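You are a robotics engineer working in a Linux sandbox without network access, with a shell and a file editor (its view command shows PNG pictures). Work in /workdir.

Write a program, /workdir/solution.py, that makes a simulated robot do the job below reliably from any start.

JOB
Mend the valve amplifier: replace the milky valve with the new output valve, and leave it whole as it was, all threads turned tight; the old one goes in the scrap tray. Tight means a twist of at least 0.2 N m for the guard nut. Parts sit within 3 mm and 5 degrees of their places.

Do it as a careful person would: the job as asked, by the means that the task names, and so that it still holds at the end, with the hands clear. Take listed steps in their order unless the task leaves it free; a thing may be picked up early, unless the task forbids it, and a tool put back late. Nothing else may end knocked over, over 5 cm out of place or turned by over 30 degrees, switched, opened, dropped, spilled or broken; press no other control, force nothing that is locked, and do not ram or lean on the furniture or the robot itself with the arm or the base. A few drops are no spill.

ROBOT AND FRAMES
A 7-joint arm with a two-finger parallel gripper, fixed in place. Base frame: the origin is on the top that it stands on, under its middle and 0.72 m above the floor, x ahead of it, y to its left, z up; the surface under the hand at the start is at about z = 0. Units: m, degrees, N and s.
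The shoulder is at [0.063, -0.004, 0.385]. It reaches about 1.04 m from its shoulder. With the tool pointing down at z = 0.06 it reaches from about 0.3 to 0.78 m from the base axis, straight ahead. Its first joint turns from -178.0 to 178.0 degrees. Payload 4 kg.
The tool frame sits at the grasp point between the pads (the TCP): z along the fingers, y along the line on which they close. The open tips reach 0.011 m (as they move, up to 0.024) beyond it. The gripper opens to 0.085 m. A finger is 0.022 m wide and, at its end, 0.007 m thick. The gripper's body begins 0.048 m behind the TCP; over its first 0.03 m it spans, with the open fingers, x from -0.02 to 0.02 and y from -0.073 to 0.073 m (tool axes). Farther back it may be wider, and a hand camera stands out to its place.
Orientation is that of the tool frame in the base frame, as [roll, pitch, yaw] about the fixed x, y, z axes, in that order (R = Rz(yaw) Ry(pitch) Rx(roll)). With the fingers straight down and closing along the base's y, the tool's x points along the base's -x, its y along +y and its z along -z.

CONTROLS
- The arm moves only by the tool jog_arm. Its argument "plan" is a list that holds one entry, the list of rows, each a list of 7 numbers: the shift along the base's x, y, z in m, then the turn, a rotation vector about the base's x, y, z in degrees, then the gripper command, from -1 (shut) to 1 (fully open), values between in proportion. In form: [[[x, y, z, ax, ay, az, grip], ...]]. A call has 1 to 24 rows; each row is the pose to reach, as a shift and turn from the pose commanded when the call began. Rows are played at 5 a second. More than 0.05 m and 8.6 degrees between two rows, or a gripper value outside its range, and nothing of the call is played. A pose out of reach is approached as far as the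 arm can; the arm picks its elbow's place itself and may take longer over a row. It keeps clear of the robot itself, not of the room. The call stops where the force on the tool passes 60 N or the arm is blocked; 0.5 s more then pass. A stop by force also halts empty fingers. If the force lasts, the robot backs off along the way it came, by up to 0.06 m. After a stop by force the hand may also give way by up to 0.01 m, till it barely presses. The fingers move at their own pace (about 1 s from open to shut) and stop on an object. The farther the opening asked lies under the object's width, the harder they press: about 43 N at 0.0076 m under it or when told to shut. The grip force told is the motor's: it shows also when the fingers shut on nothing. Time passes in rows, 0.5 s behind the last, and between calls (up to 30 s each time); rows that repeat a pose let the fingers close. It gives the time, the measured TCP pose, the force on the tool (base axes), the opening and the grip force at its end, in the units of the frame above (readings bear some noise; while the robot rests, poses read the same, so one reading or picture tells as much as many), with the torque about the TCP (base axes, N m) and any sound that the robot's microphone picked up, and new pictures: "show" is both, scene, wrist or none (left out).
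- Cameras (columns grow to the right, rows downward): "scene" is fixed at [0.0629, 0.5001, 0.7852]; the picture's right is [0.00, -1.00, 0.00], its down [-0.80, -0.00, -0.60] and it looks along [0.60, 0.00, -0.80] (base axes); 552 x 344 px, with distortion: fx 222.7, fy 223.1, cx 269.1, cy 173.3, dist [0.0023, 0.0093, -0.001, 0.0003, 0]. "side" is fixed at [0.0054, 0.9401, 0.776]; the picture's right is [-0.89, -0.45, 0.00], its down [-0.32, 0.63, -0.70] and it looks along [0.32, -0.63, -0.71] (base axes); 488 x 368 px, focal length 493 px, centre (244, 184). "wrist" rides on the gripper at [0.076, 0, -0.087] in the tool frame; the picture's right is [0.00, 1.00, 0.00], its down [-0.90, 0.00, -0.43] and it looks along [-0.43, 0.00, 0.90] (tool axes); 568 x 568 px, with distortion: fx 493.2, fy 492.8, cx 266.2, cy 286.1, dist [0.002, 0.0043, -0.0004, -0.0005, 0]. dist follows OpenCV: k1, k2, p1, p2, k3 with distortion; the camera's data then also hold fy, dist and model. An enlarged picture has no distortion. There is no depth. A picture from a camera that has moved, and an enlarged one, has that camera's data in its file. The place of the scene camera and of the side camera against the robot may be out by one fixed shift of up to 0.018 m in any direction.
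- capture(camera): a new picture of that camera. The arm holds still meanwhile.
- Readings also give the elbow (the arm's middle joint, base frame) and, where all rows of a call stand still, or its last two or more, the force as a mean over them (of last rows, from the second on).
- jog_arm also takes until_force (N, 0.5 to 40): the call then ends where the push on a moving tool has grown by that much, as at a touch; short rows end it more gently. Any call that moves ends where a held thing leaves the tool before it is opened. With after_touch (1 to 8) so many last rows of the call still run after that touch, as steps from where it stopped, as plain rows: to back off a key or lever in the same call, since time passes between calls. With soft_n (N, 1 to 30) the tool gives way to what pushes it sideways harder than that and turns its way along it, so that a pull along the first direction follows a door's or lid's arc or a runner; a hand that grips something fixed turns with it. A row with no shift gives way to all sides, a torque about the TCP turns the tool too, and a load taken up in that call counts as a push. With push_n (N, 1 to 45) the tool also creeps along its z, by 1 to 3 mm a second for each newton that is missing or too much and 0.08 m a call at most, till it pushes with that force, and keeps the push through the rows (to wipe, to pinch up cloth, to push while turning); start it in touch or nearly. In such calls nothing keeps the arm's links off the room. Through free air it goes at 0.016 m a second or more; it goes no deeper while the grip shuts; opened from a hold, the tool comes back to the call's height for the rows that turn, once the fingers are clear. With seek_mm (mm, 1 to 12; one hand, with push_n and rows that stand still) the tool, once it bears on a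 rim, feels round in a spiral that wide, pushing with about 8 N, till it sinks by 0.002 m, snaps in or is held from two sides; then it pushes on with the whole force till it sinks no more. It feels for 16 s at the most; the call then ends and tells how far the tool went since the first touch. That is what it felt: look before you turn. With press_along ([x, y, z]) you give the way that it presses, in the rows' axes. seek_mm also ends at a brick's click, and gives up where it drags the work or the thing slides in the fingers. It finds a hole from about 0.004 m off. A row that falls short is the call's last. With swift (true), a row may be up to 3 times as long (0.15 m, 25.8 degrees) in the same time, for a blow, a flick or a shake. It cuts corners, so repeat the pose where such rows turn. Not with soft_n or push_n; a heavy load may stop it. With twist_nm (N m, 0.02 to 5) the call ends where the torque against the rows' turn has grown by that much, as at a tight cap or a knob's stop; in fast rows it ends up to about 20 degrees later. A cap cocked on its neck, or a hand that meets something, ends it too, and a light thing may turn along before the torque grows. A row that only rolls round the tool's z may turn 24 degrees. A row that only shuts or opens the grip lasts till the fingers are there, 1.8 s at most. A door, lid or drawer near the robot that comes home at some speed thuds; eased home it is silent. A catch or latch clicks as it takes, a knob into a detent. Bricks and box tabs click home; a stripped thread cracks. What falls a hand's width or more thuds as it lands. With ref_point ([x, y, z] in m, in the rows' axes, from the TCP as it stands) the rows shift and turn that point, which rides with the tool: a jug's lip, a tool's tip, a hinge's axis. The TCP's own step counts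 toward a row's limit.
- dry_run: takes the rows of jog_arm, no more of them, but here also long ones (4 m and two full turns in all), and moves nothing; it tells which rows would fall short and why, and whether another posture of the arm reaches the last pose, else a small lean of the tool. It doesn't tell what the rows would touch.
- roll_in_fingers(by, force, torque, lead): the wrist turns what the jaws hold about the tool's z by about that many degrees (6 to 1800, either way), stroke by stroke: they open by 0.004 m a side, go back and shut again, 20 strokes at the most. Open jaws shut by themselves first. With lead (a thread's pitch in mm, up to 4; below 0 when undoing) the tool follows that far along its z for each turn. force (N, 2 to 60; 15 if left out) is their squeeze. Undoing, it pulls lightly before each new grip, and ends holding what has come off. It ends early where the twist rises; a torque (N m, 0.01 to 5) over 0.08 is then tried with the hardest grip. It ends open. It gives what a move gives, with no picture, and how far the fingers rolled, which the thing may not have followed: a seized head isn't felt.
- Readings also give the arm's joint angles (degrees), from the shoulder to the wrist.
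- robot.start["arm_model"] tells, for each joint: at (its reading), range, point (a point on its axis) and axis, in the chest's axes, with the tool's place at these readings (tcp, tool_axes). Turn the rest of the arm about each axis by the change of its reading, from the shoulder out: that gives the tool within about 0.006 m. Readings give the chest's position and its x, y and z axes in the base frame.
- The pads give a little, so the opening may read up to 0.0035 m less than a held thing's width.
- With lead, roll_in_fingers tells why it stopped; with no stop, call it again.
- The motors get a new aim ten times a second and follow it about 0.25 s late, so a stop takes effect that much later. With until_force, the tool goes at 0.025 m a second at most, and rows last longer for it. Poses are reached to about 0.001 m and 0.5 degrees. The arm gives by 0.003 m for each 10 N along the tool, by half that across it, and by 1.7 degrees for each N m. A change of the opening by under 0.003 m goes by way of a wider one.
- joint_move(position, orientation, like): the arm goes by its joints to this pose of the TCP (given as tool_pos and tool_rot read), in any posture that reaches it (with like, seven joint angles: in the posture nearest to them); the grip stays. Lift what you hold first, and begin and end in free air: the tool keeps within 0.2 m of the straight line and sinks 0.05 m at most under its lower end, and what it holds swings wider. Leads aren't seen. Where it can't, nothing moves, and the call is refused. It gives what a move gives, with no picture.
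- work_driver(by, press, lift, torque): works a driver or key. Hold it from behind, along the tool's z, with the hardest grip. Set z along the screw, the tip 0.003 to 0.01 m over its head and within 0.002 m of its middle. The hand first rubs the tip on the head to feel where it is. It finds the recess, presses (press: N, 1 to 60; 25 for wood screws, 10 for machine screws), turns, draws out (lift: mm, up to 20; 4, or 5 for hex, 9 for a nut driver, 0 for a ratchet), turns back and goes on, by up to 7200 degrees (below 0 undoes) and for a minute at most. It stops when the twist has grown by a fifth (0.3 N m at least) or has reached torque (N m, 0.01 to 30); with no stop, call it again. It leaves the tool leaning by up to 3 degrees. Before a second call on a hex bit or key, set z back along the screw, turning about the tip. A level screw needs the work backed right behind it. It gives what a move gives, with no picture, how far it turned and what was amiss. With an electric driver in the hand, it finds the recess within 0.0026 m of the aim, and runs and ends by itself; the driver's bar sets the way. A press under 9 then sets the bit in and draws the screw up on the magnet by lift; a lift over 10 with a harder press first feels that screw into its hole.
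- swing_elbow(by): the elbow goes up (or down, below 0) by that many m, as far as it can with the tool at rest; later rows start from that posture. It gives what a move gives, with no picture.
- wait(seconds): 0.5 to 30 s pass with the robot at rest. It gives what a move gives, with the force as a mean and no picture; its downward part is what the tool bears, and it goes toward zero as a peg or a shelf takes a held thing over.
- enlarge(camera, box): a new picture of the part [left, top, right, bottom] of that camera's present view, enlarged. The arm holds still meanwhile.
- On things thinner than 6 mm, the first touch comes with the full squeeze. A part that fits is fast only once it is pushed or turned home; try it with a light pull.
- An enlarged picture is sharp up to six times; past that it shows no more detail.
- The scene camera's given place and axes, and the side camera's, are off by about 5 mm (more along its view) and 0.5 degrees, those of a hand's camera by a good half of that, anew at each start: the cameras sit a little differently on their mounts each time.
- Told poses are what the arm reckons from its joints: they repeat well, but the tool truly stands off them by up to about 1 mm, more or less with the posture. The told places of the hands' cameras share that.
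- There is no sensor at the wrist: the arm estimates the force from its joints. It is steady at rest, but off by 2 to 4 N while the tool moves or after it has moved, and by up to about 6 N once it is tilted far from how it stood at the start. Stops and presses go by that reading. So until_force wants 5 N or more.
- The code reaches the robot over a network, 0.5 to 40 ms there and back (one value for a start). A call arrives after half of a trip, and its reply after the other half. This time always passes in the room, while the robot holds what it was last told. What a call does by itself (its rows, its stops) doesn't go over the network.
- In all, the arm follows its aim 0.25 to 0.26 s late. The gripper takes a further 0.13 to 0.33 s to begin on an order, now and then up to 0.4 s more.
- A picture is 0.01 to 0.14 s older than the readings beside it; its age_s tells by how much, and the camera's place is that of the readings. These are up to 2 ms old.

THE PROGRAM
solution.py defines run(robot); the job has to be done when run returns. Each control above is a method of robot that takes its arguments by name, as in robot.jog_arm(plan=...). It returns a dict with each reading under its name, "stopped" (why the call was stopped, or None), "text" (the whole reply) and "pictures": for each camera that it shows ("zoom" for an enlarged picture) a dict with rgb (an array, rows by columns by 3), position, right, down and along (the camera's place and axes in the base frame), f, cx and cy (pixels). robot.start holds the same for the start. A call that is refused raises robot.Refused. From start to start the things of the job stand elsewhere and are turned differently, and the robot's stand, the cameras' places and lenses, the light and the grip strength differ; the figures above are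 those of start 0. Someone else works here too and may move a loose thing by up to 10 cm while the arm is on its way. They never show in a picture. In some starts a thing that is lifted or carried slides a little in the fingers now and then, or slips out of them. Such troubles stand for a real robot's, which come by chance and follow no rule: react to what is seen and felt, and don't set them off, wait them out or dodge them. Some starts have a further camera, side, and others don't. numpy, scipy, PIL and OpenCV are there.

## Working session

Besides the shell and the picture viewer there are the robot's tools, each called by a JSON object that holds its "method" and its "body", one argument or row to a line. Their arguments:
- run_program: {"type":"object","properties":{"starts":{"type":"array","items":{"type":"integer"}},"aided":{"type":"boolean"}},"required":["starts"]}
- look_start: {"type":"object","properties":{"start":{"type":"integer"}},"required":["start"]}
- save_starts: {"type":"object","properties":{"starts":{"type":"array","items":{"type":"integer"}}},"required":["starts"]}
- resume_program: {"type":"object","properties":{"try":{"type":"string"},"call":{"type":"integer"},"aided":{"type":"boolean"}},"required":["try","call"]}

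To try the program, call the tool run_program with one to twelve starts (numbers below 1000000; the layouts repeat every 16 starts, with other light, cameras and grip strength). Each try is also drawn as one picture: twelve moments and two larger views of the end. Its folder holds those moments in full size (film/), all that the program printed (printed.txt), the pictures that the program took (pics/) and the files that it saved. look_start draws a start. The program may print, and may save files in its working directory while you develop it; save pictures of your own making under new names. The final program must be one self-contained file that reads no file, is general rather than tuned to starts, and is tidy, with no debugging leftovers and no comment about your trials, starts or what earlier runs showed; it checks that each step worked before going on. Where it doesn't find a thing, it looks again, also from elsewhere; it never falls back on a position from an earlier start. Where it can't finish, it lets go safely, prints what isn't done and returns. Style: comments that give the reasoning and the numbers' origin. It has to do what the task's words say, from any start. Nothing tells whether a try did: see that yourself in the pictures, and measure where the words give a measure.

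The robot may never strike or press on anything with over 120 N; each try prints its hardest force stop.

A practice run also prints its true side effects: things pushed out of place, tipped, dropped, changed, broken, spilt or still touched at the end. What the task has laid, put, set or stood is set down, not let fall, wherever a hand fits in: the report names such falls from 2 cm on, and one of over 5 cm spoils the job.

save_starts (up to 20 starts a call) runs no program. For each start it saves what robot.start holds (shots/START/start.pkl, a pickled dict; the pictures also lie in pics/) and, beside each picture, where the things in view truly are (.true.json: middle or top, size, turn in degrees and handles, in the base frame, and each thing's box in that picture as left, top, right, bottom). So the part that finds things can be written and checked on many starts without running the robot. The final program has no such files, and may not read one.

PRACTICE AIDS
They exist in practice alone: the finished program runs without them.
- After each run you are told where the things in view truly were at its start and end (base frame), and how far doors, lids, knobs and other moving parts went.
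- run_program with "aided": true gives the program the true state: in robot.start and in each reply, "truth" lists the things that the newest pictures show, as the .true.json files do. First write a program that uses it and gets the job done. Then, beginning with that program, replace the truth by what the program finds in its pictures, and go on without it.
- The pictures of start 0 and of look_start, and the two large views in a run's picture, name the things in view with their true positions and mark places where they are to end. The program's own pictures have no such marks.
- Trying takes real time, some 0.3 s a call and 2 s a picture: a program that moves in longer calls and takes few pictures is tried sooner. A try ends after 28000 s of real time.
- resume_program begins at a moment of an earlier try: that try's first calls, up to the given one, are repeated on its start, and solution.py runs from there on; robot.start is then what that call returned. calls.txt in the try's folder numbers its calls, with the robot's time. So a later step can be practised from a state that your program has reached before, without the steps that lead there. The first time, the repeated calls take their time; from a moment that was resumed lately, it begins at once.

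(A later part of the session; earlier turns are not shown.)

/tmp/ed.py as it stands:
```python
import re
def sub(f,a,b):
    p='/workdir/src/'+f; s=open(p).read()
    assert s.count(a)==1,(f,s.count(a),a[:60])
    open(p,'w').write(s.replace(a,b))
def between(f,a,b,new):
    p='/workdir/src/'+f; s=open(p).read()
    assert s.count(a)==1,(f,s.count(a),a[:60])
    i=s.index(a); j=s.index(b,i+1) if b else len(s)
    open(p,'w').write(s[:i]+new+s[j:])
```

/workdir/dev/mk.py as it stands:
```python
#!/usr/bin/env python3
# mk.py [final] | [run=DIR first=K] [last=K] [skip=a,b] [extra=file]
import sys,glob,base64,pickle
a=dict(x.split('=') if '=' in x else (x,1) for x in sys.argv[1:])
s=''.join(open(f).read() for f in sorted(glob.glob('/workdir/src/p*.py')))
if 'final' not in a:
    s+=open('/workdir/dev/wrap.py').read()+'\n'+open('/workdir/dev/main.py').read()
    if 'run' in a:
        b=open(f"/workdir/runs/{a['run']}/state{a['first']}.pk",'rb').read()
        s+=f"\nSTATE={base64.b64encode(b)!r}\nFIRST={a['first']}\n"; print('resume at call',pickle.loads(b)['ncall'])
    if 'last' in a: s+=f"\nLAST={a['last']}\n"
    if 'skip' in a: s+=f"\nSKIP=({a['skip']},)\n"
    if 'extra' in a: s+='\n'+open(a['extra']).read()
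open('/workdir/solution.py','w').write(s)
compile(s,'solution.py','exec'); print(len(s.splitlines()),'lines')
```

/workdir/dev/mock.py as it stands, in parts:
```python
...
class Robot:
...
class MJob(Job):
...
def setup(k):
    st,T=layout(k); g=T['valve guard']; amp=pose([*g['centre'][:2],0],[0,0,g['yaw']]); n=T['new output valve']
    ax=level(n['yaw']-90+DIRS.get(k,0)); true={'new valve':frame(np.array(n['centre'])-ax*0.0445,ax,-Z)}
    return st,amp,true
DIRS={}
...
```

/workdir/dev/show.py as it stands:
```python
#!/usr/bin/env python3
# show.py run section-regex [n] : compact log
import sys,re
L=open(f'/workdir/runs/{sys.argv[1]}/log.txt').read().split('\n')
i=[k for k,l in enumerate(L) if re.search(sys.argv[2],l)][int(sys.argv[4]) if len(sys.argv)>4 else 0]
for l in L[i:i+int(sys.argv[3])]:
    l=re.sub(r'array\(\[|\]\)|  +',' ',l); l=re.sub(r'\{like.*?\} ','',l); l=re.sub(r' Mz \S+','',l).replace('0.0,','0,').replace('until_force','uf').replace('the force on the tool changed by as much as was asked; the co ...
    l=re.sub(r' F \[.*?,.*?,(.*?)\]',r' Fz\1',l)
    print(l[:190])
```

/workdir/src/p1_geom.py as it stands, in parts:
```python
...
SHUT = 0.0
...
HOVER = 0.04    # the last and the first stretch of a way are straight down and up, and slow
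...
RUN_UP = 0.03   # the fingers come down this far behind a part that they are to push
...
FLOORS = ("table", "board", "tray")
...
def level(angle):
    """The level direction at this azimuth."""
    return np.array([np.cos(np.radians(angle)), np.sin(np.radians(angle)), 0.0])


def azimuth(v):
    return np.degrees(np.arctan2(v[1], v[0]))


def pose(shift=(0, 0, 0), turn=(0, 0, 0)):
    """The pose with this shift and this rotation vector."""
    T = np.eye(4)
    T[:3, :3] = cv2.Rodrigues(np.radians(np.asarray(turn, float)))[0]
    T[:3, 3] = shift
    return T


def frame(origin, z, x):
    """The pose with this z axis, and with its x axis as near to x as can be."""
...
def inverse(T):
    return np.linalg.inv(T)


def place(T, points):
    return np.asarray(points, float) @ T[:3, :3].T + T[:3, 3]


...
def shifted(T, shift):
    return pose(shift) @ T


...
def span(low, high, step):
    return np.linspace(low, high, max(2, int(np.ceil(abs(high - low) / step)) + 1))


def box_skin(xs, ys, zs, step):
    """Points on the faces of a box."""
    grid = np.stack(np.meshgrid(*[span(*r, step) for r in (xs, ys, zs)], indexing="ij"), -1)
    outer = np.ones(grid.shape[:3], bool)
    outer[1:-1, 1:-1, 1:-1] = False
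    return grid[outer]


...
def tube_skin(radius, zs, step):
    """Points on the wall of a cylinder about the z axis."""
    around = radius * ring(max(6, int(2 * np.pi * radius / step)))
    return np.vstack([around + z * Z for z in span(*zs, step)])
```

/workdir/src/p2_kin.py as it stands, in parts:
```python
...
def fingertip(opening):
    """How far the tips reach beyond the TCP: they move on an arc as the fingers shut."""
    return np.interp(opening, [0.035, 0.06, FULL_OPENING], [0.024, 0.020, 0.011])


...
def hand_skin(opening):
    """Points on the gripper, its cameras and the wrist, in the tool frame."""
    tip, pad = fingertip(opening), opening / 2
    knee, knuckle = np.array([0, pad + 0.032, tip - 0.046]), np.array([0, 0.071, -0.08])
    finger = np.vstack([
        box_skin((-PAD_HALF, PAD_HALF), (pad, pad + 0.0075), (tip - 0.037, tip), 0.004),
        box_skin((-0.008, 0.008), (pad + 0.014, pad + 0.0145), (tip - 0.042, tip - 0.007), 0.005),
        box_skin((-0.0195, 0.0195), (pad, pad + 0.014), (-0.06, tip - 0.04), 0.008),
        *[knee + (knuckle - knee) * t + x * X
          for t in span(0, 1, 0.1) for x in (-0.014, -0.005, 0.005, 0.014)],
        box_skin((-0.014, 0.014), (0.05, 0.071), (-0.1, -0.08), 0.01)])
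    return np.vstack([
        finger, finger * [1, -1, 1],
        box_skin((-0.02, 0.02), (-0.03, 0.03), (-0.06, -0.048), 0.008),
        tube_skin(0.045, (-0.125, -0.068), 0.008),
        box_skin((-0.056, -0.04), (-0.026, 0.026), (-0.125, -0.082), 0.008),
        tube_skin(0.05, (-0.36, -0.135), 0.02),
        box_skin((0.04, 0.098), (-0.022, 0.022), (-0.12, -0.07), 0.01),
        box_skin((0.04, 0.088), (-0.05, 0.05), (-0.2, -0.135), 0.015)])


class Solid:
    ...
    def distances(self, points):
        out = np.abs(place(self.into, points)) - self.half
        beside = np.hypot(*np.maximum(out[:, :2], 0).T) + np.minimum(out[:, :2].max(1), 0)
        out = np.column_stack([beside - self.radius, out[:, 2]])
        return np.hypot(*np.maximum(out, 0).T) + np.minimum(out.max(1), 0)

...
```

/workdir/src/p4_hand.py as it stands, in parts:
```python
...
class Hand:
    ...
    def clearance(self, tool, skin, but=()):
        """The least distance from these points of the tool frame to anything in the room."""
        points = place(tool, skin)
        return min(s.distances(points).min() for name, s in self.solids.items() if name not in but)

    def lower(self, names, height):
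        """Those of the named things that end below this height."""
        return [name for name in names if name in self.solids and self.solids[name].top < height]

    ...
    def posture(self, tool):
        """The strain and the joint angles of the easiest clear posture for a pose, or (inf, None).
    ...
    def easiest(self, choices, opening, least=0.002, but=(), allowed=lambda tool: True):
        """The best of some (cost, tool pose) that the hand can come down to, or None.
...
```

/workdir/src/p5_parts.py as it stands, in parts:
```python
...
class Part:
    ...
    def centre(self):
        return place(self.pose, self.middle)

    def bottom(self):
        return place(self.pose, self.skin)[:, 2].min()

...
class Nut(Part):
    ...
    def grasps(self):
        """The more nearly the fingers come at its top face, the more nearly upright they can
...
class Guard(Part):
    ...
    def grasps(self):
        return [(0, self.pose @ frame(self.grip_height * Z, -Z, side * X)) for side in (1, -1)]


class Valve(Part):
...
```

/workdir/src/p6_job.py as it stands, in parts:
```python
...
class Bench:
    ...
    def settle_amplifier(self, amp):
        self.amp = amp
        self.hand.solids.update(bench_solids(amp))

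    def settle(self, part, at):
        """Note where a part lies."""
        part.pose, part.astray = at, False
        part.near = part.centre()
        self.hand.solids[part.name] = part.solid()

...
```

```bash
cd /workdir; cat > /tmp/t2.py <<'E'
exec(open('/workdir/dev/mock.py').read().split("if __name__")[0])
k=15
for d in (0,180):
    DIRS[k]=d; st,amp,true=setup(k); r=Robot(st); j=MJob(r,amp,true); j.settle_amplifier(amp); h=j.hand
    v=Valve('new valve',true['new valve']); j.settle(v,v.pose); print(np.round(inverse(amp)@v.pose,3))
    skin=hand_skin(v.opening); res=[]
    for c,T in v.grasps():
        P=place(T,skin); fl=h.lower(FLOORS,P[:,2].min())
        ds={n:s.distances(P) for n,s in h.solids.items() if n not in (v.name,*fl)}
        n=min(ds,key=lambda n:ds[n].min()); res.append((round(ds[n].min()*1000,1),c,n,np.round(skin[ds[n].argmin()]*1000),h.posture(T)[0] if ds[n].min()>-0.002 else None))
    for x in sorted(res,key=lambda x:-x[0])[:8]: print(x)
E
python3 /tmp/t2.py; grep -n -i "nudge\|rake" runs/018_start15/log.txt | head -5; cat runs/018_start15/printed.txt | head
```

```text
[[ 0.    1.    0.02 -0.17]
 [ 0.    0.02 -1.    0.05]
 [-1.    0.    0.    0.03]
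 [ 0.    0.    0.    1.  ]]
(np.float64(3.1), np.float64(312.5), 'chassis', array([ -8., -34.,  16.]), inf)
(np.float64(3.1), np.float64(312.5), 'chassis', array([ 8., 34., 16.]), inf)
(np.float64(3.0), np.float64(297.5), 'chassis', array([ -8., -34.,  16.]), inf)
(np.float64(3.0), np.float64(297.5), 'chassis', array([ 8., 34., 16.]), inf)
(np.float64(2.7), np.float64(327.5), 'chassis', array([-14., -52., -23.]), inf)
(np.float64(2.4), np.float64(316.25), 'stand', array([11., 27., 23.]), inf)
(np.float64(2.2), np.float64(282.5), 'stand', array([ 8., 34.,  8.]), inf)
(np.float64(2.2), np.float64(282.5), 'stand', array([ -8., -34.,   8.]), inf)
[[ 0.   -1.   -0.02 -0.16]
 [ 0.   -0.02  1.   -0.04]
 [-1.    0.    0.    0.03]
 [ 0.    0.    0.    1.  ]]
(np.float64(3.1), np.float64(312.5), 'chassis', array([ -8., -34.,  16.]), inf)
(np.float64(3.1), np.float64(312.5), 'chassis', array([ 8., 34., 16.]), inf)
(np.float64(3.0), np.float64(297.5), 'chassis', array([ -8., -34.,  16.]), inf)
(np.float64(3.0), np.float64(297.5), 'chassis', array([ 8., 34., 16.]), inf)
(np.float64(2.7), np.float64(327.5), 'chassis', array([-14., -52., -23.]), inf)
(np.float64(2.4), np.float64(316.25), 'stand', array([11., 27., 23.]), inf)
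(np.float64(2.2), np.float64(282.5), 'stand', array([ 8., 34.,  8.]), inf)
(np.float64(2.2), np.float64(282.5), 'stand', array([ -8., -34.,   8.]), inf)
259:# > nudge new valve
[395 t931] done; cpu 47
```

```bash
cd /workdir; sed -n 259,275p runs/018_start15/log.txt | cut -c1-200; cat > /tmp/t3.py <<'E'
exec(open('/workdir/dev/mock.py').read().split("if __name__")[0])
k=15
for d in (0,):
    DIRS[k]=d; st,amp,true=setup(k); r=Robot(st); j=MJob(r,amp,true); j.settle_amplifier(amp); hand=h=j.hand; self=j
    part=v=Valve('new valve',true['new valve']); j.settle(v,v.pose)
    for length,way in product((0.04,0.07,0.1),(v.pose[:3,2],-v.pose[:3,2])):
        touching = self.touching(part)
        but = (*touching, *hand.lower(FLOORS, part.bottom() + 0.002))
        stroke = [pose(s * way) for s in span(0, length, 0.01)]
        rooms = [hand.clearance(T @ part.pose, part.skin, but) for T in stroke]
        grasps = [(cost, stroke[-1] @ grasp) for cost, grasp in part.grasps()]
        print(length,np.round(way@amp[:3,:3],1),round(min(rooms),4),hand.easiest(grasps, part.opening, 0.008, touching) is not None)
        rear = part.centre() - np.ptp(place(part.pose, part.skin) @ way) / 2 * way
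        skin, across, choices = hand_skin(SHUT), np.cross(Z, way), []
        stroke.append(pose((length + 0.02) * way)); res=[]
        for lean, side, face, aside in product((5, 15, 25, 40), range(0, 360, 45), (1, -1),(0, 1, -1, 2, -2)):
            tool = frame(rear - RUN_UP * way + 0.004 * aside * across,place(pose(turn=lean * level(side)), -Z), face * across)
            tool = tool @ pose(-fingertip(SHUT) * Z)
            tool[2, 3] += part.bottom() + 0.003 - place(tool, skin)[:, 2].min()
            P=np.vstack([place(T@tool,skin) for T in stroke])
            ds={n:s.distances(P) for n,s in h.solids.items() if n not in but}
            n=min(ds,key=lambda n:ds[n].min()); m=ds[n].min()
            res.append((round(m*1000,1),lean,side,face,aside,n,np.round(skin[ds[n].argmin()%len(skin)]*1000).tolist(),tool))
        res=sorted(res,key=lambda x:-x[0]); c=0
        for x in res:
            p=max(h.posture(x[-1])[0],h.posture(shifted(x[-1],HOVER*Z))[0])
            if p<1e9: print('   ',*x[:-1],round(p)); c+=1
            if c>2 or x[0]<-5: break
E
python3 /tmp/t3.py
```

```text
# > nudge new valve
208 jog_a t464 {n: 1,end: [0.0,0.0,0.0,0.0,0.0,0.0,0]} | [447.4,27.4,189.8] [175.1,-22.9,-58.0] F [0.3,0.74,-0.81] Mz -0.16 w 0.0 33.6 [24,31,2,119,38,38,-113] 
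209 joint t468 {like: [24,44,1,88,31,51,-69]} | [594.9,94.5,189.1] [164.4,-18.3,-23.6] F [0.8,0.6,-1.1] Mz -0.01 w 0.0 33.6 [24,44,1,88,30,51,-70] 
210 joint t471 {like: [24,58,0,58,23,64,-26]} | [698.8,168.1,184.8] [160.7,-7.7,9.6] F [0.0,-0.4,-0.5] Mz -0.1 w 0.0 33.5 [24,58,-1,58,24,64,-26] 
211 joint t474 {like: [25,71,0,27,15,77,18]} | [760.6,240.0,178.3] [164.9,0.1,45.6] F [-0.5,0.5,0.4] Mz -0.15 w 0.0 33.2 [25,71,0,28,14,77,18] 
212 jog_a t475 {n: 4,end: [0.0,0.0,-100.0,0.0,0.0,0.0,0]} | [761.0,239.6,78.3] [164.8,0.1,45.5] F [0.6,0.1,0.3] Mz -0.14 w 0.0 33.5 [25,77,1,31,15,67,16] 
213 jog_a t478 {until_force: 7,n: 14,end: [0.0,0.0,-40.0,0.0,0.0,0.0,0]} | [760.7,239.3,37.9] [164.9,0.1,45.5] F [0.5,-0.8,0.9] Mz -0.17 w 0.0 33.6 [25,81,1,30,15,64,15] 
# feel short -0.5
214 jog_a t484 {until_force: 8,n: 24,end: [-50.2,49.3,-0.0,0.0,0.0,0.0,0]} | [710.0,289.3,38.5] [164.8,0.1,45.6] F [-0.2,-0.8,0.3] Mz -0.09 w 0.0 33.7 [31,76,2,42,15,59,8] 
215 jog_a t485 {until_force: 8,n: 5,end: [-10.5,10.3,0.0,0.0,0.0,0.0,0]} | [700.1,299.5,38.1] [164.8,0.1,45.5] F [1.4,-0.4,0.1] Mz -0.05 w 0.0 33.8 [32,76,2,43,15,58,6] 
# feel short -0.2
216 jog_a t486 {n: 1,end: [8.6,-8.4,0.0,0.0,0.0,0.0,0]} | [708.2,290.8,37.9] [164.9,0.1,45.5] F [0.4,-0.1,-1.4] Mz -0.06 w 0.0 33.7 [31,76,2,42,15,59,8] 
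217 jog_a t488 {until_force: 15,n: 9,end: [0.0,0.0,40.0,0.0,0.0,0.0,0]} | [708.6,291.1,78.9] [164.9,0.0,45.5] F [-0.8,0.9,-0.6] Mz -0.13 w 0.0 34.4 [31,72,2,43,15,62,8] 
# feel short -0.5
# > find new valve
218 jog_a t490 {n: 2,end: [0.0,0.0,40.0,0.0,0.0,0.0,0]} | [708.2,290.9,118.9] [164.9,0.0,45.5] F [0.7,0.9,-0.1] Mz -0.05 w 0.0 33.6 [31,69,1,43,15,65,9] 
219 joint t492 {like: [25,63,1,51,-4,62,45]} | [675.3,303.2,142.9] [179.1,-5.2,67.8] F [-0.5,-0.2,0.8] Mz -0.04 w 0.0 33.3 [25,63,0,51,-3,62,44] 
0.04 [ 0. -1.  0.] 0.0104 False
    5.6 40 225 -1 -2 ('post', -0.105) [-56.0, 19.0, -82.0] 16
    1.6 40 225 -1 -1 ('post', -0.105) [-56.0, 19.0, -82.0] 16
    -0.2 25 225 -1 -2 transformers [-56.0, 26.0, -82.0] 9
0.04 [-0.  1.  0.] 0.0104 False
    13.1 15 180 1 -1 ('post', -0.105) [-56.0, 26.0, -82.0] 138
    13.0 40 225 1 0 chassis [-20.0, 0.0, -16.0] 16
    13.0 40 225 -1 0 chassis [20.0, 0.0, -16.0] 50
0.07 [ 0. -1.  0.] 0.0104 True
    5.6 40 225 -1 -2 ('post', -0.105) [-56.0, 26.0, -82.0] 16
    1.6 40 225 -1 -1 ('post', -0.105) [-56.0, 26.0, -82.0] 16
    -0.2 25 225 -1 -2 transformers [-56.0, 26.0, -82.0] 9
0.07 [-0.  1.  0.] 0.0104 False
    13.1 15 180 1 -1 ('post', -0.105) [-56.0, -4.0, -82.0] 138
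    9.1 15 180 1 -2 ('post', -0.105) [-56.0, -4.0, -82.0] 103
    7.5 40 225 1 2 stand [11.0, 4.0, 17.0] 16
0.1 [ 0. -1.  0.] 0.0104 True
    5.6 40 225 -1 -2 ('post', -0.105) [-56.0, 19.0, -82.0] 16
    1.6 40 225 -1 -1 ('post', -0.105) [-56.0, 19.0, -82.0] 16
    -0.2 25 225 -1 -2 transformers [-56.0, 26.0, -82.0] 9
0.1 [-0.  1.  0.] 0.0104 False
    8.4 15 180 1 -1 transformers [-56.0, 26.0, -82.0] 138
    6.4 5 135 1 2 stand [11.0, 8.0, 9.0] 77
    5.7 5 180 1 2 transformers [-56.0, 11.0, -82.0] 18
```

```bash
cd /workdir; cat > /tmp/e2.py <<'E'
exec(open('/tmp/ed.py').read())
sub('p2_kin.py','''        box_skin((-0.056, -0.04), (-0.026, 0.026), (-0.125, -0.082), 0.008),
''','''        bulge[bulge[:, 0] < -0.045],
''')
sub('p2_kin.py','''    return np.vstack([
        finger, finger * [1, -1, 1],''','''    bulge = tube_skin(0.055, (-0.125, -0.082), 0.008)
    return np.vstack([
        finger, finger * [1, -1, 1],''')
between('p6_job.py','''        for lean, side, face, aside in product(''','''        stroke.append(''','''        for lean, side, face, aside in product((5, 15, 25, 35, 45), range(0, 360, 30),
                                               (0, 25, -25, 180, 155, 205), (0, 1, -1, 2, -2)):
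            tool = frame(rear - RUN_UP * way + 0.004 * aside * across,
                         place(pose(turn=lean * level(side)), -Z), level(azimuth(across) + face))
            tool = tool @ pose(-fingertip(SHUT) * Z)
            tool[2, 3] += part.bottom() + 0.003 - place(tool, skin)[:, 2].min()
            choices.append((2 * lean + 20 * abs(aside) + 40 * (face % 180 > 0), tool))
''')
E
python3 /tmp/e2.py; (timeout 550 python3 dev/mock.py 15 > /tmp/m1.txt 2>&1 &  timeout 550 python3 dev/mock.py 1 12 > /tmp/m2.txt 2>&1; wait); cat /tmp/m1.txt /tmp/m2.txt
```

```text
15 0 ok t844 n347 cpu76 room 105 fir@[-0.02 -0.16] sec@[-0.1  -0.16] gua@[-0.1  -0.26] mil lean 70 along 57 str 26 mil@[0.22 0.02] NUDGE[ 0.   -0.07  0.  ] new lean 70 along 57 str 17
Trying again: the new valve has to be gripped another way.
15 180 ok t869 n361 cpu81 room 105 fir@[-0.02 -0.16] sec@[-0.1  -0.16] gua@[-0.1  -0.26] mil lean 70 along 57 str 26 mil@[0.22 0.02] NUDGE[ 0.   -0.07  0.  ] new lean 90 along 22 str 11 new@[-0.2  -0.18] new lean 70 along 57 str 12
Trying again: the new valve has to be gripped another way.
1 0 ok t861 n356 cpu29 room 82 fir@[-0.02 -0.16] sec@[-0.1  -0.16] gua@[-0.1  -0.26] mil lean 70 along 57 str 24 mil@[0.22 0.02] new lean 120 along 42 str 18 new@[ 0.08 -0.2 ] new lean 70 along 57 str 34
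1 180 ok t814 n332 cpu22 room 98 fir@[-0.02 -0.16] sec@[-0.1  -0.16] gua@[-0.1  -0.26] mil lean 70 along 57 str 24 mil@[0.22 0.02] new lean 70 along 59 str 12
12 0 ok t823 n337 cpu24 room 63 fir@[-0.02 -0.16] sec@[-0.1  -0.16] gua@[-0.1  -0.26] mil lean 70 along 57 str 25 mil@[0.22 0.02] new lean 80 along 57 str 20
12 180 ok t823 n337 cpu23 room 63 fir@[-0.02 -0.16] sec@[-0.1  -0.16] gua@[-0.1  -0.26] mil lean 70 along 57 str 25 mil@[0.22 0.02] new lean 80 along 57 str 6
```

```bash
cd /workdir; cat dev/wrap.py dev/main.py; python3 dev/mk.py; df -h /workdir | tail -1; du -sh runs
```

```text
# ---- dev wrapper
import pickle as _pk, base64 as _b64, time as _time
np.set_printoptions(precision=2,suppress=True,linewidth=220)
class Spy:
    def __init__(s,r):
        s.r=r; s.start=r.start; s.Refused=r.Refused; s.n=0; s.t=r.start.get('time',0); s.log=open('log.txt','w'); s.last=r.start; s.truth=r.start.get('truth'); s.tag=''; s.k=0
    def __getattr__(s,name):
        f=getattr(s.r,name)
        def call(**kw):
            s.n+=1
            try: rep=f(**kw)
            except s.Refused as e:
                print(s.n,name,'REFUSED',e,file=s.log,flush=True); raise
            if rep.get('truth') is not None: s.truth=rep['truth']
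            if 'tool_pos' in rep:
                s.last=rep; s.t=rep.get('time',s.t)
                a={k:v for k,v in kw.items() if k not in('plan','position','orientation','like')}
                if 'plan' in kw: a['n']=len(kw['plan'][0]); e=kw['plan'][0][-1]; a['end']=[round(x*1000,1) for x in e[:3]]+[round(x,1) for x in e[3:6]]+[round((e[6]+1)*42.6)]
                if 'like' in kw: a['like']=[round(x) for x in kw['like']]
                extra=[l for l in rep['text'].split('\n') if not l.startswith(('time','tool_','ft_','moment','gripper','finger_','joint ang','elbow','chest','joints allow','mean force'))]
                print(s.n,name[:5],'t%.0f'%s.t,str(a).replace("'",'').replace(', ',','),'|',*[str(x).replace(', ',',') for x in ([round(v*1000,1) for v in rep['tool_pos']],rep['tool_rot'],'F',rep.get('mean force',rep['ft_force']),'Mz',rep['moment'][2],'w',rep['gripper_width'],rep['finger_force'],[round(x) for x in rep['joint angles']])],' '.join(extra),file=s.log,flush=True)
            if name in('capture','enlarge'):
                for p in rep['pictures'].values():
                    d=dict(p); d['rgb']=cv2.imencode('.png',p['rgb'],[cv2.IMWRITE_PNG_COMPRESSION,1])[1].tobytes()
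                    d.update(tool_pos=s.last['tool_pos'],tool_rot=s.last['tool_rot'],width=s.last['gripper_width'],truth=rep.get('truth'),tag=s.tag,mount=s.mount(),lens=s.hand.lens[:3,3])
                    _pk.dump(d,open('v%03d.pkl'%s.n,'wb'))
                print(s.n,name,s.tag,file=s.log,flush=True)
            return rep
        return call
    def say(s,*a):
        print(f'[{s.n} t{s.t:.0f}]',*a); print('#',*a,file=s.log,flush=True)
    def T(s,name,near=None):
        c=[t for t in s.truth or [] if t['name']==name]
        if near is not None: c.sort(key=lambda t:np.linalg.norm(np.array(t['centre'])-near))
        return c[0] if c else None
def mm(a,b):
    d,r=gap(a,b); return np.r_[d*1000,r]
STATE=None; FIRST=0; LAST=99; SKIP=()
def _trace(cls,names,r):
    import functools
    for n in names:
        f=getattr(cls,n)
        def g(*a,_f=f,_n=n,**k):
            old=r.tag; r.tag=_n
            if not _n in('spot','sight','measure','feel','domes'): r.note('>',_n,*[getattr(x,'name','') for x in a[1:2]])
            try: out=_f(*a,**k)
            finally: r.tag=old
            if _n=='spot': r.note('spot',a[0].name,'%.2f'%out[0],len(a[2]),_err(r,a[0],out[1]))
            if _n=='sight': r.note('sight',a[0].name,None if out is None else (mm(a[0].pose,out),_err(r,a[0],out)))
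            if _n=='measure': r.note('measure',a[0].name,mm(np.eye(4),inverse(a[1].held)@out),_err(r,a[0],a[1].tool@out))
            if _n=='feel': r.note('feel short %.1f'%(out*1000))
            if _n=='domes': r.note('domes',out)
            return out
        setattr(cls,n,g)
def _err(r,part,T):
    c=place(T,part.middle); t=r.T({'nut':'guard nut','gua':'valve guard','new':'new output valve','mil':'milky valve'}[part.name.split()[-1][:3] if 'nut' in part.name else part.name[:3]],c)
    return '' if t is None else 'true-est %s tilt %s'%((np.array(t['centre'])-c)*1000,t['tilt'])
def run(robot):
    import traceback
    r=Spy(robot); r.note=lambda *a:print('#',*a,file=r.log,flush=True)
    if STATE: job=_pk.loads(_b64.b64decode(STATE)); job=_load(job); job.hand.robot=r; r.n=job.ncall
    else: job=Job(r)
    r.hand=job.hand; r.mount=lambda:job.hand.mount
    for cls in (Nut,Guard,Valve): _trace(cls,['spot','sight','measure'],r)
    _trace(Hand,['feel','seek'],r); _trace(Job,['find','approach','feels_upright','park','set_down','nudge','start_nut','find_tray','domes','locate_amplifier'],r)
    t0=_time.process_time()
    for k,(name,step) in enumerate(job.steps()):
        if k<FIRST or k>LAST or k in SKIP: continue
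        job.hand.robot=None; job.ncall=r.n; _pk.dump(_dump(job),open('state%d.pk'%k,'wb')); job.hand.robot=r
        r.note('=====',k,name,'call',r.n)
        try: job.persist(step)
        except Exception as e:
            r.say('FAILED',name,repr(e)); traceback.print_exc(file=r.log); return
    r.say('done; cpu %.0f'%(_time.process_time()-t0))
def _dump(o,memo=None):
    memo={} if memo is None else memo
    if type(o).__name__ in('Job','Hand','Chain','Solid','View','Nut','Guard','Valve'):
        if id(o) not in memo:
            memo[id(o)]=d={'__c':type(o).__name__}
            for k,v in vars(o).items(): d[k]=v.astype(np.uint8) if k=='rgb' else _dump(v,memo)
        return memo[id(o)]
    if isinstance(o,dict): return {k:_dump(v,memo) for k,v in o.items()}
    if isinstance(o,list): return [_dump(v,memo) for v in o]
    return o
def _load(o,memo=None):
    memo={} if memo is None else memo
    if isinstance(o,dict) and '__c' in o:
        if id(o) not in memo:
            c=globals()[o['__c']]; memo[id(o)]=x=c.__new__(c)
            for k,v in o.items():
                if k!='__c': setattr(x,k,v.astype(np.float32) if k=='rgb' else _load(v,memo))
        return memo[id(o)]
    if isinstance(o,dict): return {k:_load(v,memo) for k,v in o.items()}
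    if isinstance(o,list): return [_load(v,memo) for v in o]
    return o
1920 lines
/dev/vda        252G  2.5G   79G   4% /
1.1G	runs
```

{"method": "run_program", "body": {
  "starts": [16,17,18,19,20,21,22,23]
}}

```text
start 16: the program ran to its end; ended at 933 s after 414 calls; force stops 0; side effects: none; picture: runs/024_start16/film.png
truly, at the start (base frame, m): valve guard middle [0.29, 0.39, 0.158], turned -90.0 degrees; rectifier valve middle [0.29, 0.446, 0.111], turned -90.0 degrees; new output valve middle [0.382, 0.635, 0.025], turned 28.0 degrees; red driver valve middle [0.29, 0.334, 0.111], turned -90.0 degrees; guard nut middle [0.29, 0.495, 0.172], turned -90.0 degrees; guard nut middle [0.29, 0.285, 0.172], turned -90.0 degrees; milky valve middle [0.29, 0.39, 0.111], turned -90.0 degrees; scrap tray inside top [0.315, 0.168, 0.013], turned -90.0 degrees; valve amplifier middle [0.319, 0.39, 0.092], turned -90.0 degrees; red work board middle [0.315, 0.39, 0.013], turned -90.0 degrees
truly, at the end (base frame, m): valve guard middle [0.289, 0.39, 0.158], turned -90.0 degrees; rectifier valve middle [0.29, 0.446, 0.111], turned -90.0 degrees; new output valve middle [0.291, 0.39, 0.112], turned -150.0 degrees; red driver valve middle [0.29, 0.334, 0.111], turned -90.0 degrees; guard nut middle [0.29, 0.495, 0.172], turned 13.0 degrees; guard nut middle [0.29, 0.285, 0.172], turned 16.0 degrees; milky valve middle [0.318, 0.165, 0.028], turned -45.0 degrees; scrap tray inside top [0.315, 0.168, 0.013], turned -90.0 degrees; valve amplifier middle [0.319, 0.39, 0.092], turned -90.0 degrees; red work board middle [0.315, 0.39, 0.013], turned -90.0 degrees; scrap tray middle [0.315, 0.168, 0.023], turned -90.0 degrees; boom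 microphone middle [0.58, 0.08, 0.287], turned 90.0 degrees; amplifier leaflet middle [0.599, 0.465, 0.133], turned -82.0 degrees
[414 t933] done; cpu 38

start 17: the program ran to its end; ended at 945 s after 429 calls; force stops 0; side effects: none; picture: runs/024_start17/film.png
truly, at the start (base frame, m): valve guard middle [0.552, 0.212, 0.158], turned -135.0 degrees; rectifier valve middle [0.591, 0.252, 0.111], turned -135.0 degrees; new output valve middle [0.782, 0.334, 0.025], turned 164.0 degrees; red driver valve middle [0.512, 0.173, 0.111], turned -135.0 degrees; guard nut middle [0.626, 0.286, 0.172], turned -135.0 degrees; guard nut middle [0.477, 0.138, 0.172], turned -135.0 degrees; milky valve middle [0.552, 0.212, 0.111], turned -135.0 degrees; scrap tray inside top [0.412, 0.037, 0.013], turned -135.0 degrees
truly, at the end (base frame, m): valve guard middle [0.552, 0.212, 0.158], turned -135.0 degrees; rectifier valve middle [0.591, 0.252, 0.111], turned -135.0 degrees; new output valve middle [0.552, 0.212, 0.111], turned -70.0 degrees; red driver valve middle [0.512, 0.172, 0.111], turned -135.0 degrees; guard nut middle [0.626, 0.286, 0.172], turned 151.0 degrees; guard nut middle [0.477, 0.138, 0.172], turned -33.0 degrees; milky valve middle [0.416, 0.038, 0.028], turned 0.0 degrees; scrap tray inside top [0.412, 0.037, 0.013], turned -135.0 degrees; valve amplifier middle [0.572, 0.191, 0.092], turned -135.0 degrees; red work board middle [0.569, 0.194, 0.013], turned -135.0 degrees; scrap tray middle [0.412, 0.037, 0.023], turned -135.0 degrees; boom microphone middle [0.537, -0.212, 0.287], turned 45.0 degrees
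Trying again: the new valve has to be gripped another way.
[429 t945] done; cpu 43

start 18: the program ran to its end; ended at 1054 s after 464 calls; force stops 0; side effects: none; picture: runs/024_start18/film.png
truly, at the start (base frame, m): valve guard middle [0.481, 0.141, 0.158], turned -135.0 degrees; rectifier valve middle [0.52, 0.181, 0.111], turned -135.0 degrees; new output valve middle [0.716, 0.248, 0.024], turned 89.0 degrees; red driver valve middle [0.441, 0.102, 0.111], turned -135.0 degrees; guard nut middle [0.555, 0.216, 0.172], turned -135.0 degrees; guard nut middle [0.407, 0.067, 0.172], turned -135.0 degrees; milky valve middle [0.481, 0.141, 0.111], turned -135.0 degrees; scrap tray inside top [0.342, -0.033, 0.013], turned -135.0 degrees; boom microphone middle [0.467, -0.283, 0.287], turned 45.0 degrees; amplifier leaflet middle [0.743, -0.037, 0.133], turned -130.0 degrees; valve amplifier middle [0.501, 0.121, 0.092], turned -135.0 degrees; scrap tray middle [0.342, -0.033, 0.023], turned -135.0 degrees
truly, at the end (base frame, m): valve guard middle [0.481, 0.141, 0.158], turned -135.0 degrees; rectifier valve middle [0.521, 0.181, 0.111], turned -135.0 degrees; new output valve middle [0.481, 0.141, 0.111], turned 35.0 degrees; red driver valve middle [0.442, 0.101, 0.111], turned -135.0 degrees; guard nut middle [0.555, 0.215, 0.172], turned 145.0 degrees; guard nut middle [0.407, 0.066, 0.172], turned 74.0 degrees; milky valve middle [0.342, -0.038, 0.029], turned -90.0 degrees; scrap tray inside top [0.342, -0.034, 0.013], turned -135.0 degrees; valve amplifier middle [0.502, 0.12, 0.092], turned -135.0 degrees; red work board middle [0.499, 0.123, 0.013], turned -135.0 degrees; scrap tray middle [0.342, -0.034, 0.023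], turned -135.0 degrees; boom microphone middle [0.467, -0.283, 0.287], turned 45.0 degrees; amplifier leaflet middle [0.743, -0.037, 0.133], turned -130.0 degrees
Trying again: the first nut slipped out of the fingers.
Trying again: the new valve has to be gripped another way.
[464 t1054] done; cpu 49

start 19: the program ran to its end; ended at 975 s after 430 calls; force stops 0; side effects: none; picture: runs/024_start19/film.png
truly, at the start (base frame, m): valve guard middle [0.552, 0.141, 0.158], turned -135.0 degrees; rectifier valve middle [0.591, 0.181, 0.111], turned -135.0 degrees; new output valve middle [0.623, 0.345, 0.025], turned 91.0 degrees; red driver valve middle [0.512, 0.102, 0.111], turned -135.0 degrees; guard nut middle [0.626, 0.216, 0.172], turned -135.0 degrees; guard nut middle [0.477, 0.067, 0.172], turned -135.0 degrees; milky valve middle [0.552, 0.141, 0.111], turned -135.0 degrees; scrap tray inside top [0.412, -0.033, 0.013], turned -135.0 degrees; boom microphone middle [0.537, -0.283, 0.287], turned 45.0 degrees; scrap tray middle [0.412, -0.033, 0.023], turned -135.0 degrees; stage towel middle [0.282, -0.351, 0.026], its own corners [[0.349, -0.379, 0.003], [0.224, -0.441, 0.007], [0.191, -0.394, 0.035], [0.344, -0.222, 0.005]], 25% lying open; valve amplifier middle [0.572, 0.121, 0.092], turned -135.0 degrees
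truly, at the end (base frame, m): valve guard middle [0.552, 0.141, 0.158], turned -135.0 degrees; rectifier valve middle [0.591, 0.181, 0.111], turned -135.0 degrees; new output valve middle [0.552, 0.141, 0.111], turned 161.0 degrees; red driver valve middle [0.512, 0.101, 0.111], turned -135.0 degrees; guard nut middle [0.626, 0.215, 0.172], turned -31.0 degrees; guard nut middle [0.477, 0.067, 0.172], turned -49.0 degrees; milky valve middle [0.416, -0.034, 0.028], turned 180.0 degrees; scrap tray inside top [0.412, -0.033, 0.013], turned -135.0 degrees; valve amplifier middle [0.572, 0.121, 0.092], turned -135.0 degrees; red work board middle [0.569, 0.124, 0.013], turned -135.0 degrees; scrap tray middle [0.412, -0.033, 0.023], turned -135.0 degrees; boom microphone middle [0.537, -0.283, 0.287], turned 45.0 degrees
[430 t976] done; cpu 41

start 20: the program ran to its end; ended at 920 s after 406 calls; force stops 0; side effects: none; picture: runs/024_start20/film.png
truly, at the start (base frame, m): valve guard middle [0.516, 0.106, 0.158], turned -135.0 degrees; rectifier valve middle [0.556, 0.146, 0.111], turned -135.0 degrees; new output valve middle [0.616, 0.303, 0.024], turned -94.0 degrees; red driver valve middle [0.477, 0.066, 0.111], turned -135.0 degrees; guard nut middle [0.59, 0.18, 0.172], turned -135.0 degrees; guard nut middle [0.442, 0.032, 0.172], turned -135.0 degrees; milky valve middle [0.516, 0.106, 0.111], turned -135.0 degrees; scrap tray inside top [0.377, -0.069, 0.013], turned -135.0 degrees; valve amplifier middle [0.537, 0.085, 0.092], turned -135.0 degrees
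truly, at the end (base frame, m): valve guard middle [0.517, 0.107, 0.158], turned -135.0 degrees; rectifier valve middle [0.556, 0.146, 0.111], turned -135.0 degrees; new output valve middle [0.516, 0.106, 0.111], turned 31.0 degrees; red driver valve middle [0.477, 0.066, 0.111], turned -135.0 degrees; guard nut middle [0.59, 0.181, 0.172], turned -37.0 degrees; guard nut middle [0.442, 0.032, 0.172], turned 150.0 degrees; milky valve middle [0.378, -0.064, 0.028], turned -90.0 degrees; scrap tray inside top [0.377, -0.069, 0.013], turned -135.0 degrees; valve amplifier middle [0.537, 0.086, 0.092], turned -135.0 degrees; red work board middle [0.534, 0.089, 0.013], turned -135.0 degrees; scrap tray middle [0.377, -0.069, 0.023], turned -135.0 degrees; amplifier leaflet middle [0.737, -0.103, 0.133], turned -135.0 degrees; boom microphone middle [0.502, -0.318, 0.287], turned 45.0 degrees
[406 t920] done; cpu 36

start 21: the program ran to its end; ended at 998 s after 451 calls; force stops 0; side effects: none; picture: runs/024_start21/film.png
truly, at the start (base frame, m): valve guard middle [0.516, 0.106, 0.158], turned -135.0 degrees; rectifier valve middle [0.556, 0.146, 0.111], turned -135.0 degrees; new output valve middle [0.709, 0.245, 0.025], turned -178.0 degrees; red driver valve middle [0.477, 0.066, 0.111], turned -135.0 degrees; guard nut middle [0.59, 0.18, 0.172], turned -135.0 degrees; guard nut middle [0.442, 0.032, 0.172], turned -135.0 degrees; milky valve middle [0.516, 0.106, 0.111], turned -135.0 degrees; scrap tray inside top [0.377, -0.069, 0.013], turned -135.0 degrees; boom microphone middle [0.502, -0.318, 0.287], turned 45.0 degrees; amplifier leaflet middle [0.751, -0.1, 0.133], turned -135.0 degrees; valve amplifier middle [0.537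, 0.085, 0.092], turned -135.0 degrees; scrap tray middle [0.377, -0.069, 0.023], turned -135.0 degrees; red work board middle [0.534, 0.088, 0.013], turned -135.0 degrees
truly, at the end (base frame, m): valve guard middle [0.517, 0.105, 0.158], turned -135.0 degrees; rectifier valve middle [0.556, 0.145, 0.111], turned -135.0 degrees; new output valve middle [0.516, 0.105, 0.111], turned -1.0 degrees; red driver valve middle [0.477, 0.066, 0.111], turned -135.0 degrees; guard nut middle [0.591, 0.18, 0.172], turned -40.0 degrees; guard nut middle [0.442, 0.031, 0.172], turned 152.0 degrees; milky valve middle [0.378, -0.072, 0.028], turned -90.0 degrees; scrap tray inside top [0.377, -0.069, 0.013], turned -135.0 degrees; valve amplifier middle [0.537, 0.085, 0.092], turned -135.0 degrees; red work board middle [0.534, 0.088, 0.013], turned -135.0 degrees; scrap tray middle [0.377, -0.069, 0.023], turned -135.0 degrees; boom microphone middle [0.502, -0.318, 0.287], turned 45.0 degrees; amplifier leaflet middle [0.751, -0.1, 0.133], turned -135.0 degrees
Trying again: the new valve has to be gripped another way.
[451 t998] done; cpu 42

start 22: the program ran to its end; ended at 921 s after 411 calls; force stops 0; side effects: none; picture: runs/024_start22/film.png
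truly, at the start (base frame, m): valve guard middle [0.29, 0.49, 0.158], turned -90.0 degrees; rectifier valve middle [0.29, 0.546, 0.111], turned -90.0 degrees; new output valve middle [0.256, 0.769, 0.023], turned -9.0 degrees; red driver valve middle [0.29, 0.434, 0.111], turned -90.0 degrees; guard nut middle [0.29, 0.595, 0.172], turned -90.0 degrees; guard nut middle [0.29, 0.385, 0.172], turned -90.0 degrees; milky valve middle [0.29, 0.49, 0.111], turned -90.0 degrees; scrap tray inside top [0.315, 0.268, 0.013], turned -90.0 degrees; boom microphone middle [0.58, 0.18, 0.287], turned 90.0 degrees
truly, at the end (base frame, m): valve guard middle [0.289, 0.49, 0.158], turned -90.0 degrees; rectifier valve middle [0.29, 0.546, 0.111], turned -90.0 degrees; new output valve middle [0.289, 0.49, 0.111], turned 116.0 degrees; red driver valve middle [0.29, 0.434, 0.111], turned -90.0 degrees; guard nut middle [0.29, 0.595, 0.172], turned -164.0 degrees; guard nut middle [0.29, 0.385, 0.172], turned -38.0 degrees; milky valve middle [0.318, 0.265, 0.028], turned -60.0 degrees; scrap tray inside top [0.315, 0.268, 0.013], turned -90.0 degrees; valve amplifier middle [0.319, 0.49, 0.092], turned -90.0 degrees; red work board middle [0.315, 0.49, 0.013], turned -90.0 degrees; scrap tray middle [0.315, 0.268, 0.023], turned -90.0 degrees; boom microphone middle [0.58, 0.18, 0.287], turned 90.0 degrees; amplifier leaflet middle [0.609, 0.52, 0.133], turned -97.0 degrees
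[411 t921] done; cpu 39

start 23: the program ran to its end; ended at 1114 s after 491 calls; force stops 0; side effects: none; picture: runs/024_start23/film.png
truly, at the start (base frame, m): valve guard middle [0.29, 0.39, 0.158], turned -90.0 degrees; rectifier valve middle [0.29, 0.446, 0.111], turned -90.0 degrees; new output valve middle [0.354, 0.637, 0.025], turned -106.0 degrees; red driver valve middle [0.29, 0.334, 0.111], turned -90.0 degrees; guard nut middle [0.29, 0.495, 0.172], turned -90.0 degrees; guard nut middle [0.29, 0.285, 0.172], turned -90.0 degrees; milky valve middle [0.29, 0.39, 0.111], turned -90.0 degrees; scrap tray inside top [0.315, 0.168, 0.013], turned -90.0 degrees; valve amplifier middle [0.319, 0.39, 0.092], turned -90.0 degrees; red work board middle [0.315, 0.39, 0.013], turned -90.0 degrees; boom microphone middle [0.58, 0.08, 0.287], turned 90.0 degrees; scrap tray middle [0.315, 0.168, 0.023], turned -90.0 degrees; amplifier leaflet middle [0.603, 0.483, 0.133], turned -97.0 degrees
truly, at the end (base frame, m): valve guard middle [0.29, 0.39, 0.158], turned -90.0 degrees; rectifier valve middle [0.29, 0.446, 0.111], turned -90.0 degrees; new output valve middle [0.29, 0.39, 0.111], turned 15.0 degrees; red driver valve middle [0.29, 0.334, 0.111], turned -90.0 degrees; guard nut middle [0.29, 0.495, 0.172], turned 97.0 degrees; guard nut middle [0.29, 0.285, 0.172], turned 12.0 degrees; milky valve middle [0.317, 0.166, 0.028], turned -45.0 degrees; scrap tray inside top [0.315, 0.168, 0.013], turned -90.0 degrees; valve amplifier middle [0.319, 0.39, 0.092], turned -90.0 degrees; red work board middle [0.315, 0.39, 0.013], turned -90.0 degrees; scrap tray middle [0.315, 0.168, 0.023], turned -90.0 degrees; boom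 microphone middle [0.58, 0.08, 0.287], turned 90.0 degrees; amplifier leaflet middle [0.603, 0.483, 0.133], turned -97.0 degrees
Trying again: the second nut slipped out of the fingers.
Trying again: the new valve slipped out of the fingers.
Trying again: the new valve has to be gripped another way.
[491 t1114] done; cpu 102
```

```bash
cd /workdir; ls runs/024_start16 | grep -v '^v[0-9]\|^state'; python3 dev/show.py 024_start16 '===== 7' 45 | tail -22; echo; grep -n "slipped\|left the tool\|=====\|heard" runs/024_start23/log.txt | cut -c1-60,150-330 | head -40
```

```text
calls.txt
film
film.png
log.txt
pics
printed.txt
solution.py
237 jog_a t506 {n: 5,end: [0,0,-130.3,0,0,0,0]} | [273.6,390,188.8] [179.6,70,179.7] Fz-1.7 w 0.0283 38.1 [84,62,-24,114,85,92,4] 
238 enlarge measure
# measure new valve [-2.32 0.43 1.15 -0.08 -3.62 -0. ] 
239 jog_a t506 {n: 1,end: [6.3,-0.5,-20.4,0.1,3.6,0,0]} | [279.4,389.1,169.3] [179.2,66.7,179.4] Fz-0.1 w 0.0283 37.5 [82,63,-24,114,87,89,4] 
240 jog_a t510 {uf: 7,n: 16,end: [0,0,-45.0,-0,0,0,0]} | [279.4,390.5,133.9] [179.6,66.7,179.7] Fz-4.7 w 0.0283 37.6 [83,68,-23,112,88,88,1] stopped in row 16: FORCE pose now lies on the row
241 jog_a t512 {uf: 7,n: 4,end: [0,0,-9.9,-0,0,0,0]} | [279.6,390.4,133.9] [179.3,66.6,179.4] Fz-3.0 w 0.0283 37.9 [83,68,-23,112,88,88,1] stopped in row 4: FORCE pose now lies on the row's 
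# feel short 9.9
242 jog_a t514 {uf: 22,n: 12,end: [0,0,-12.0,0,0,0,0]} | [278.8,390.4,131.3] [179.5,67.2,179.5] Fz17.4 w 0.0283 37.3 [83,68,-22,112,88,88,0] heard: snap
243 jog_a t515 {n: 1,end: [0,0,9.4,0,0,0,0]} | [279.2,390.2,131.4] [179.2,66.7,179.5] Fz-0.5 w 0.0283 37.0 [83,68,-23,112,88,88,0] 
244 jog_a t516 {n: 1,end: [0,0,0,0,0,0,39]} | [280.1,389.3,131.1] [179.9,66.4,-179.9] Fz-1.55 w 0.0393 0.0 [83,68,-23,112,88,87,1] 
245 jog_a t519 {uf: 15,n: 9,end: [0,0,40,0,0,0,39]} | [280,389.4,171.1] [179.9,66.3,-179.9] Fz-2.3 w 0.0393 0.0 [82,62,-24,115,86,88,4] 
# feel short 0.2
# ===== 8 put the guard back call 245
# > approach guard
246 jog_a t520 {n: 1,end: [0,0,0,0,0,0,68]} | [280,389.5,171.0] [179.9,66.4,-179.9] Fz-1.91 w 0.068 0.2 [82,62,-24,114,86,88,4] 
247 jog_a t522 {n: 2,end: [0,0,53.3,0,0,0,68]} | [279.6,388.9,224.5] [179.9,66.2,-179.9] Fz-1.7 w 0.068 0.1 [81,54,-26,116,83,88,10] 
248 joint t524 | [180.1,383.3,181.5] [161.6,32.1,126.1] Fz-2.4 w 0.068 0.1 [77,47,-30,104,54,72,-7] 
249 joint t526 | [28.5,489.7,224.6] [179.9,-0.1,90.3] Fz-1.6 w 0.068 0.1 [72,41,-35,92,27,56,-26] 
250 jog_a t528 {n: 6,end: [0,0,-160,0,0,0,68]} | [28.6,489.9,64.7] [179.9,0,90.3] Fz-0.8 w 0.068 0.1 [78,55,-25,97,36,36,-33] 
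251 capture sight
# sight guard (  0.62, 0.47, -0.18, 0.01, -0.3 , 0.13 , '')
252 jog_a t528 {n: 1,end: [0.6,0.5,-0.2,0,-0.3,0.1,68]} | [29.4,489.9,64.6] [179.9,-0.1,90.3] Fz-1.6 w 0.068 0.0 [78,55,-25,97,36,36,-33] 

1:# ===== 0 find the amplifier and the new valve call 0
29:# ===== 1 take off the first nut call 23
106:# ===== 2 take off the second nut call 91
173:153 joint t347 {like: [61,42,-18,83,14,59,34]} | [231.7,35] heard: thud, thud stopped: the held thing left the tool; the commanded pose is now the measured one
214:# ===== 3 take off the guard call 177
247:# ===== 4 find the milky valve call 199
255:# ===== 5 find the scrap tray call 205
260:# ===== 6 put the milky valve in the scrap tray call 208
270:217 jog_a t472 {until_force: 35,n: 13,end: [0.0,0.0,25.0283 49.9 [85,67,-22,112,86,91,1] heard: pop
304:# ===== 7 plug in the new valve call 242
324:257 jog_a t555 {n: 9,end: [0.0,0.0,240.0,0.0,0.0,0.0,0]},31,17,89,-96] heard: thud stopped in row 9: the held thing left the tool; the commanded pose is now the measured one
414:318 jog_a t696 {until_force: 22,n: 12,end: [0.0,0.0,-12..0283 49.6 [91,78,-16,105,85,96,-3] heard: snap
419:# ===== 8 put the guard back call 321
449:# ===== 9 tighten the second nut call 342
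533:# ===== 10 tighten the first nut call 413
619:# ===== 11 withdraw the hand call 486
```

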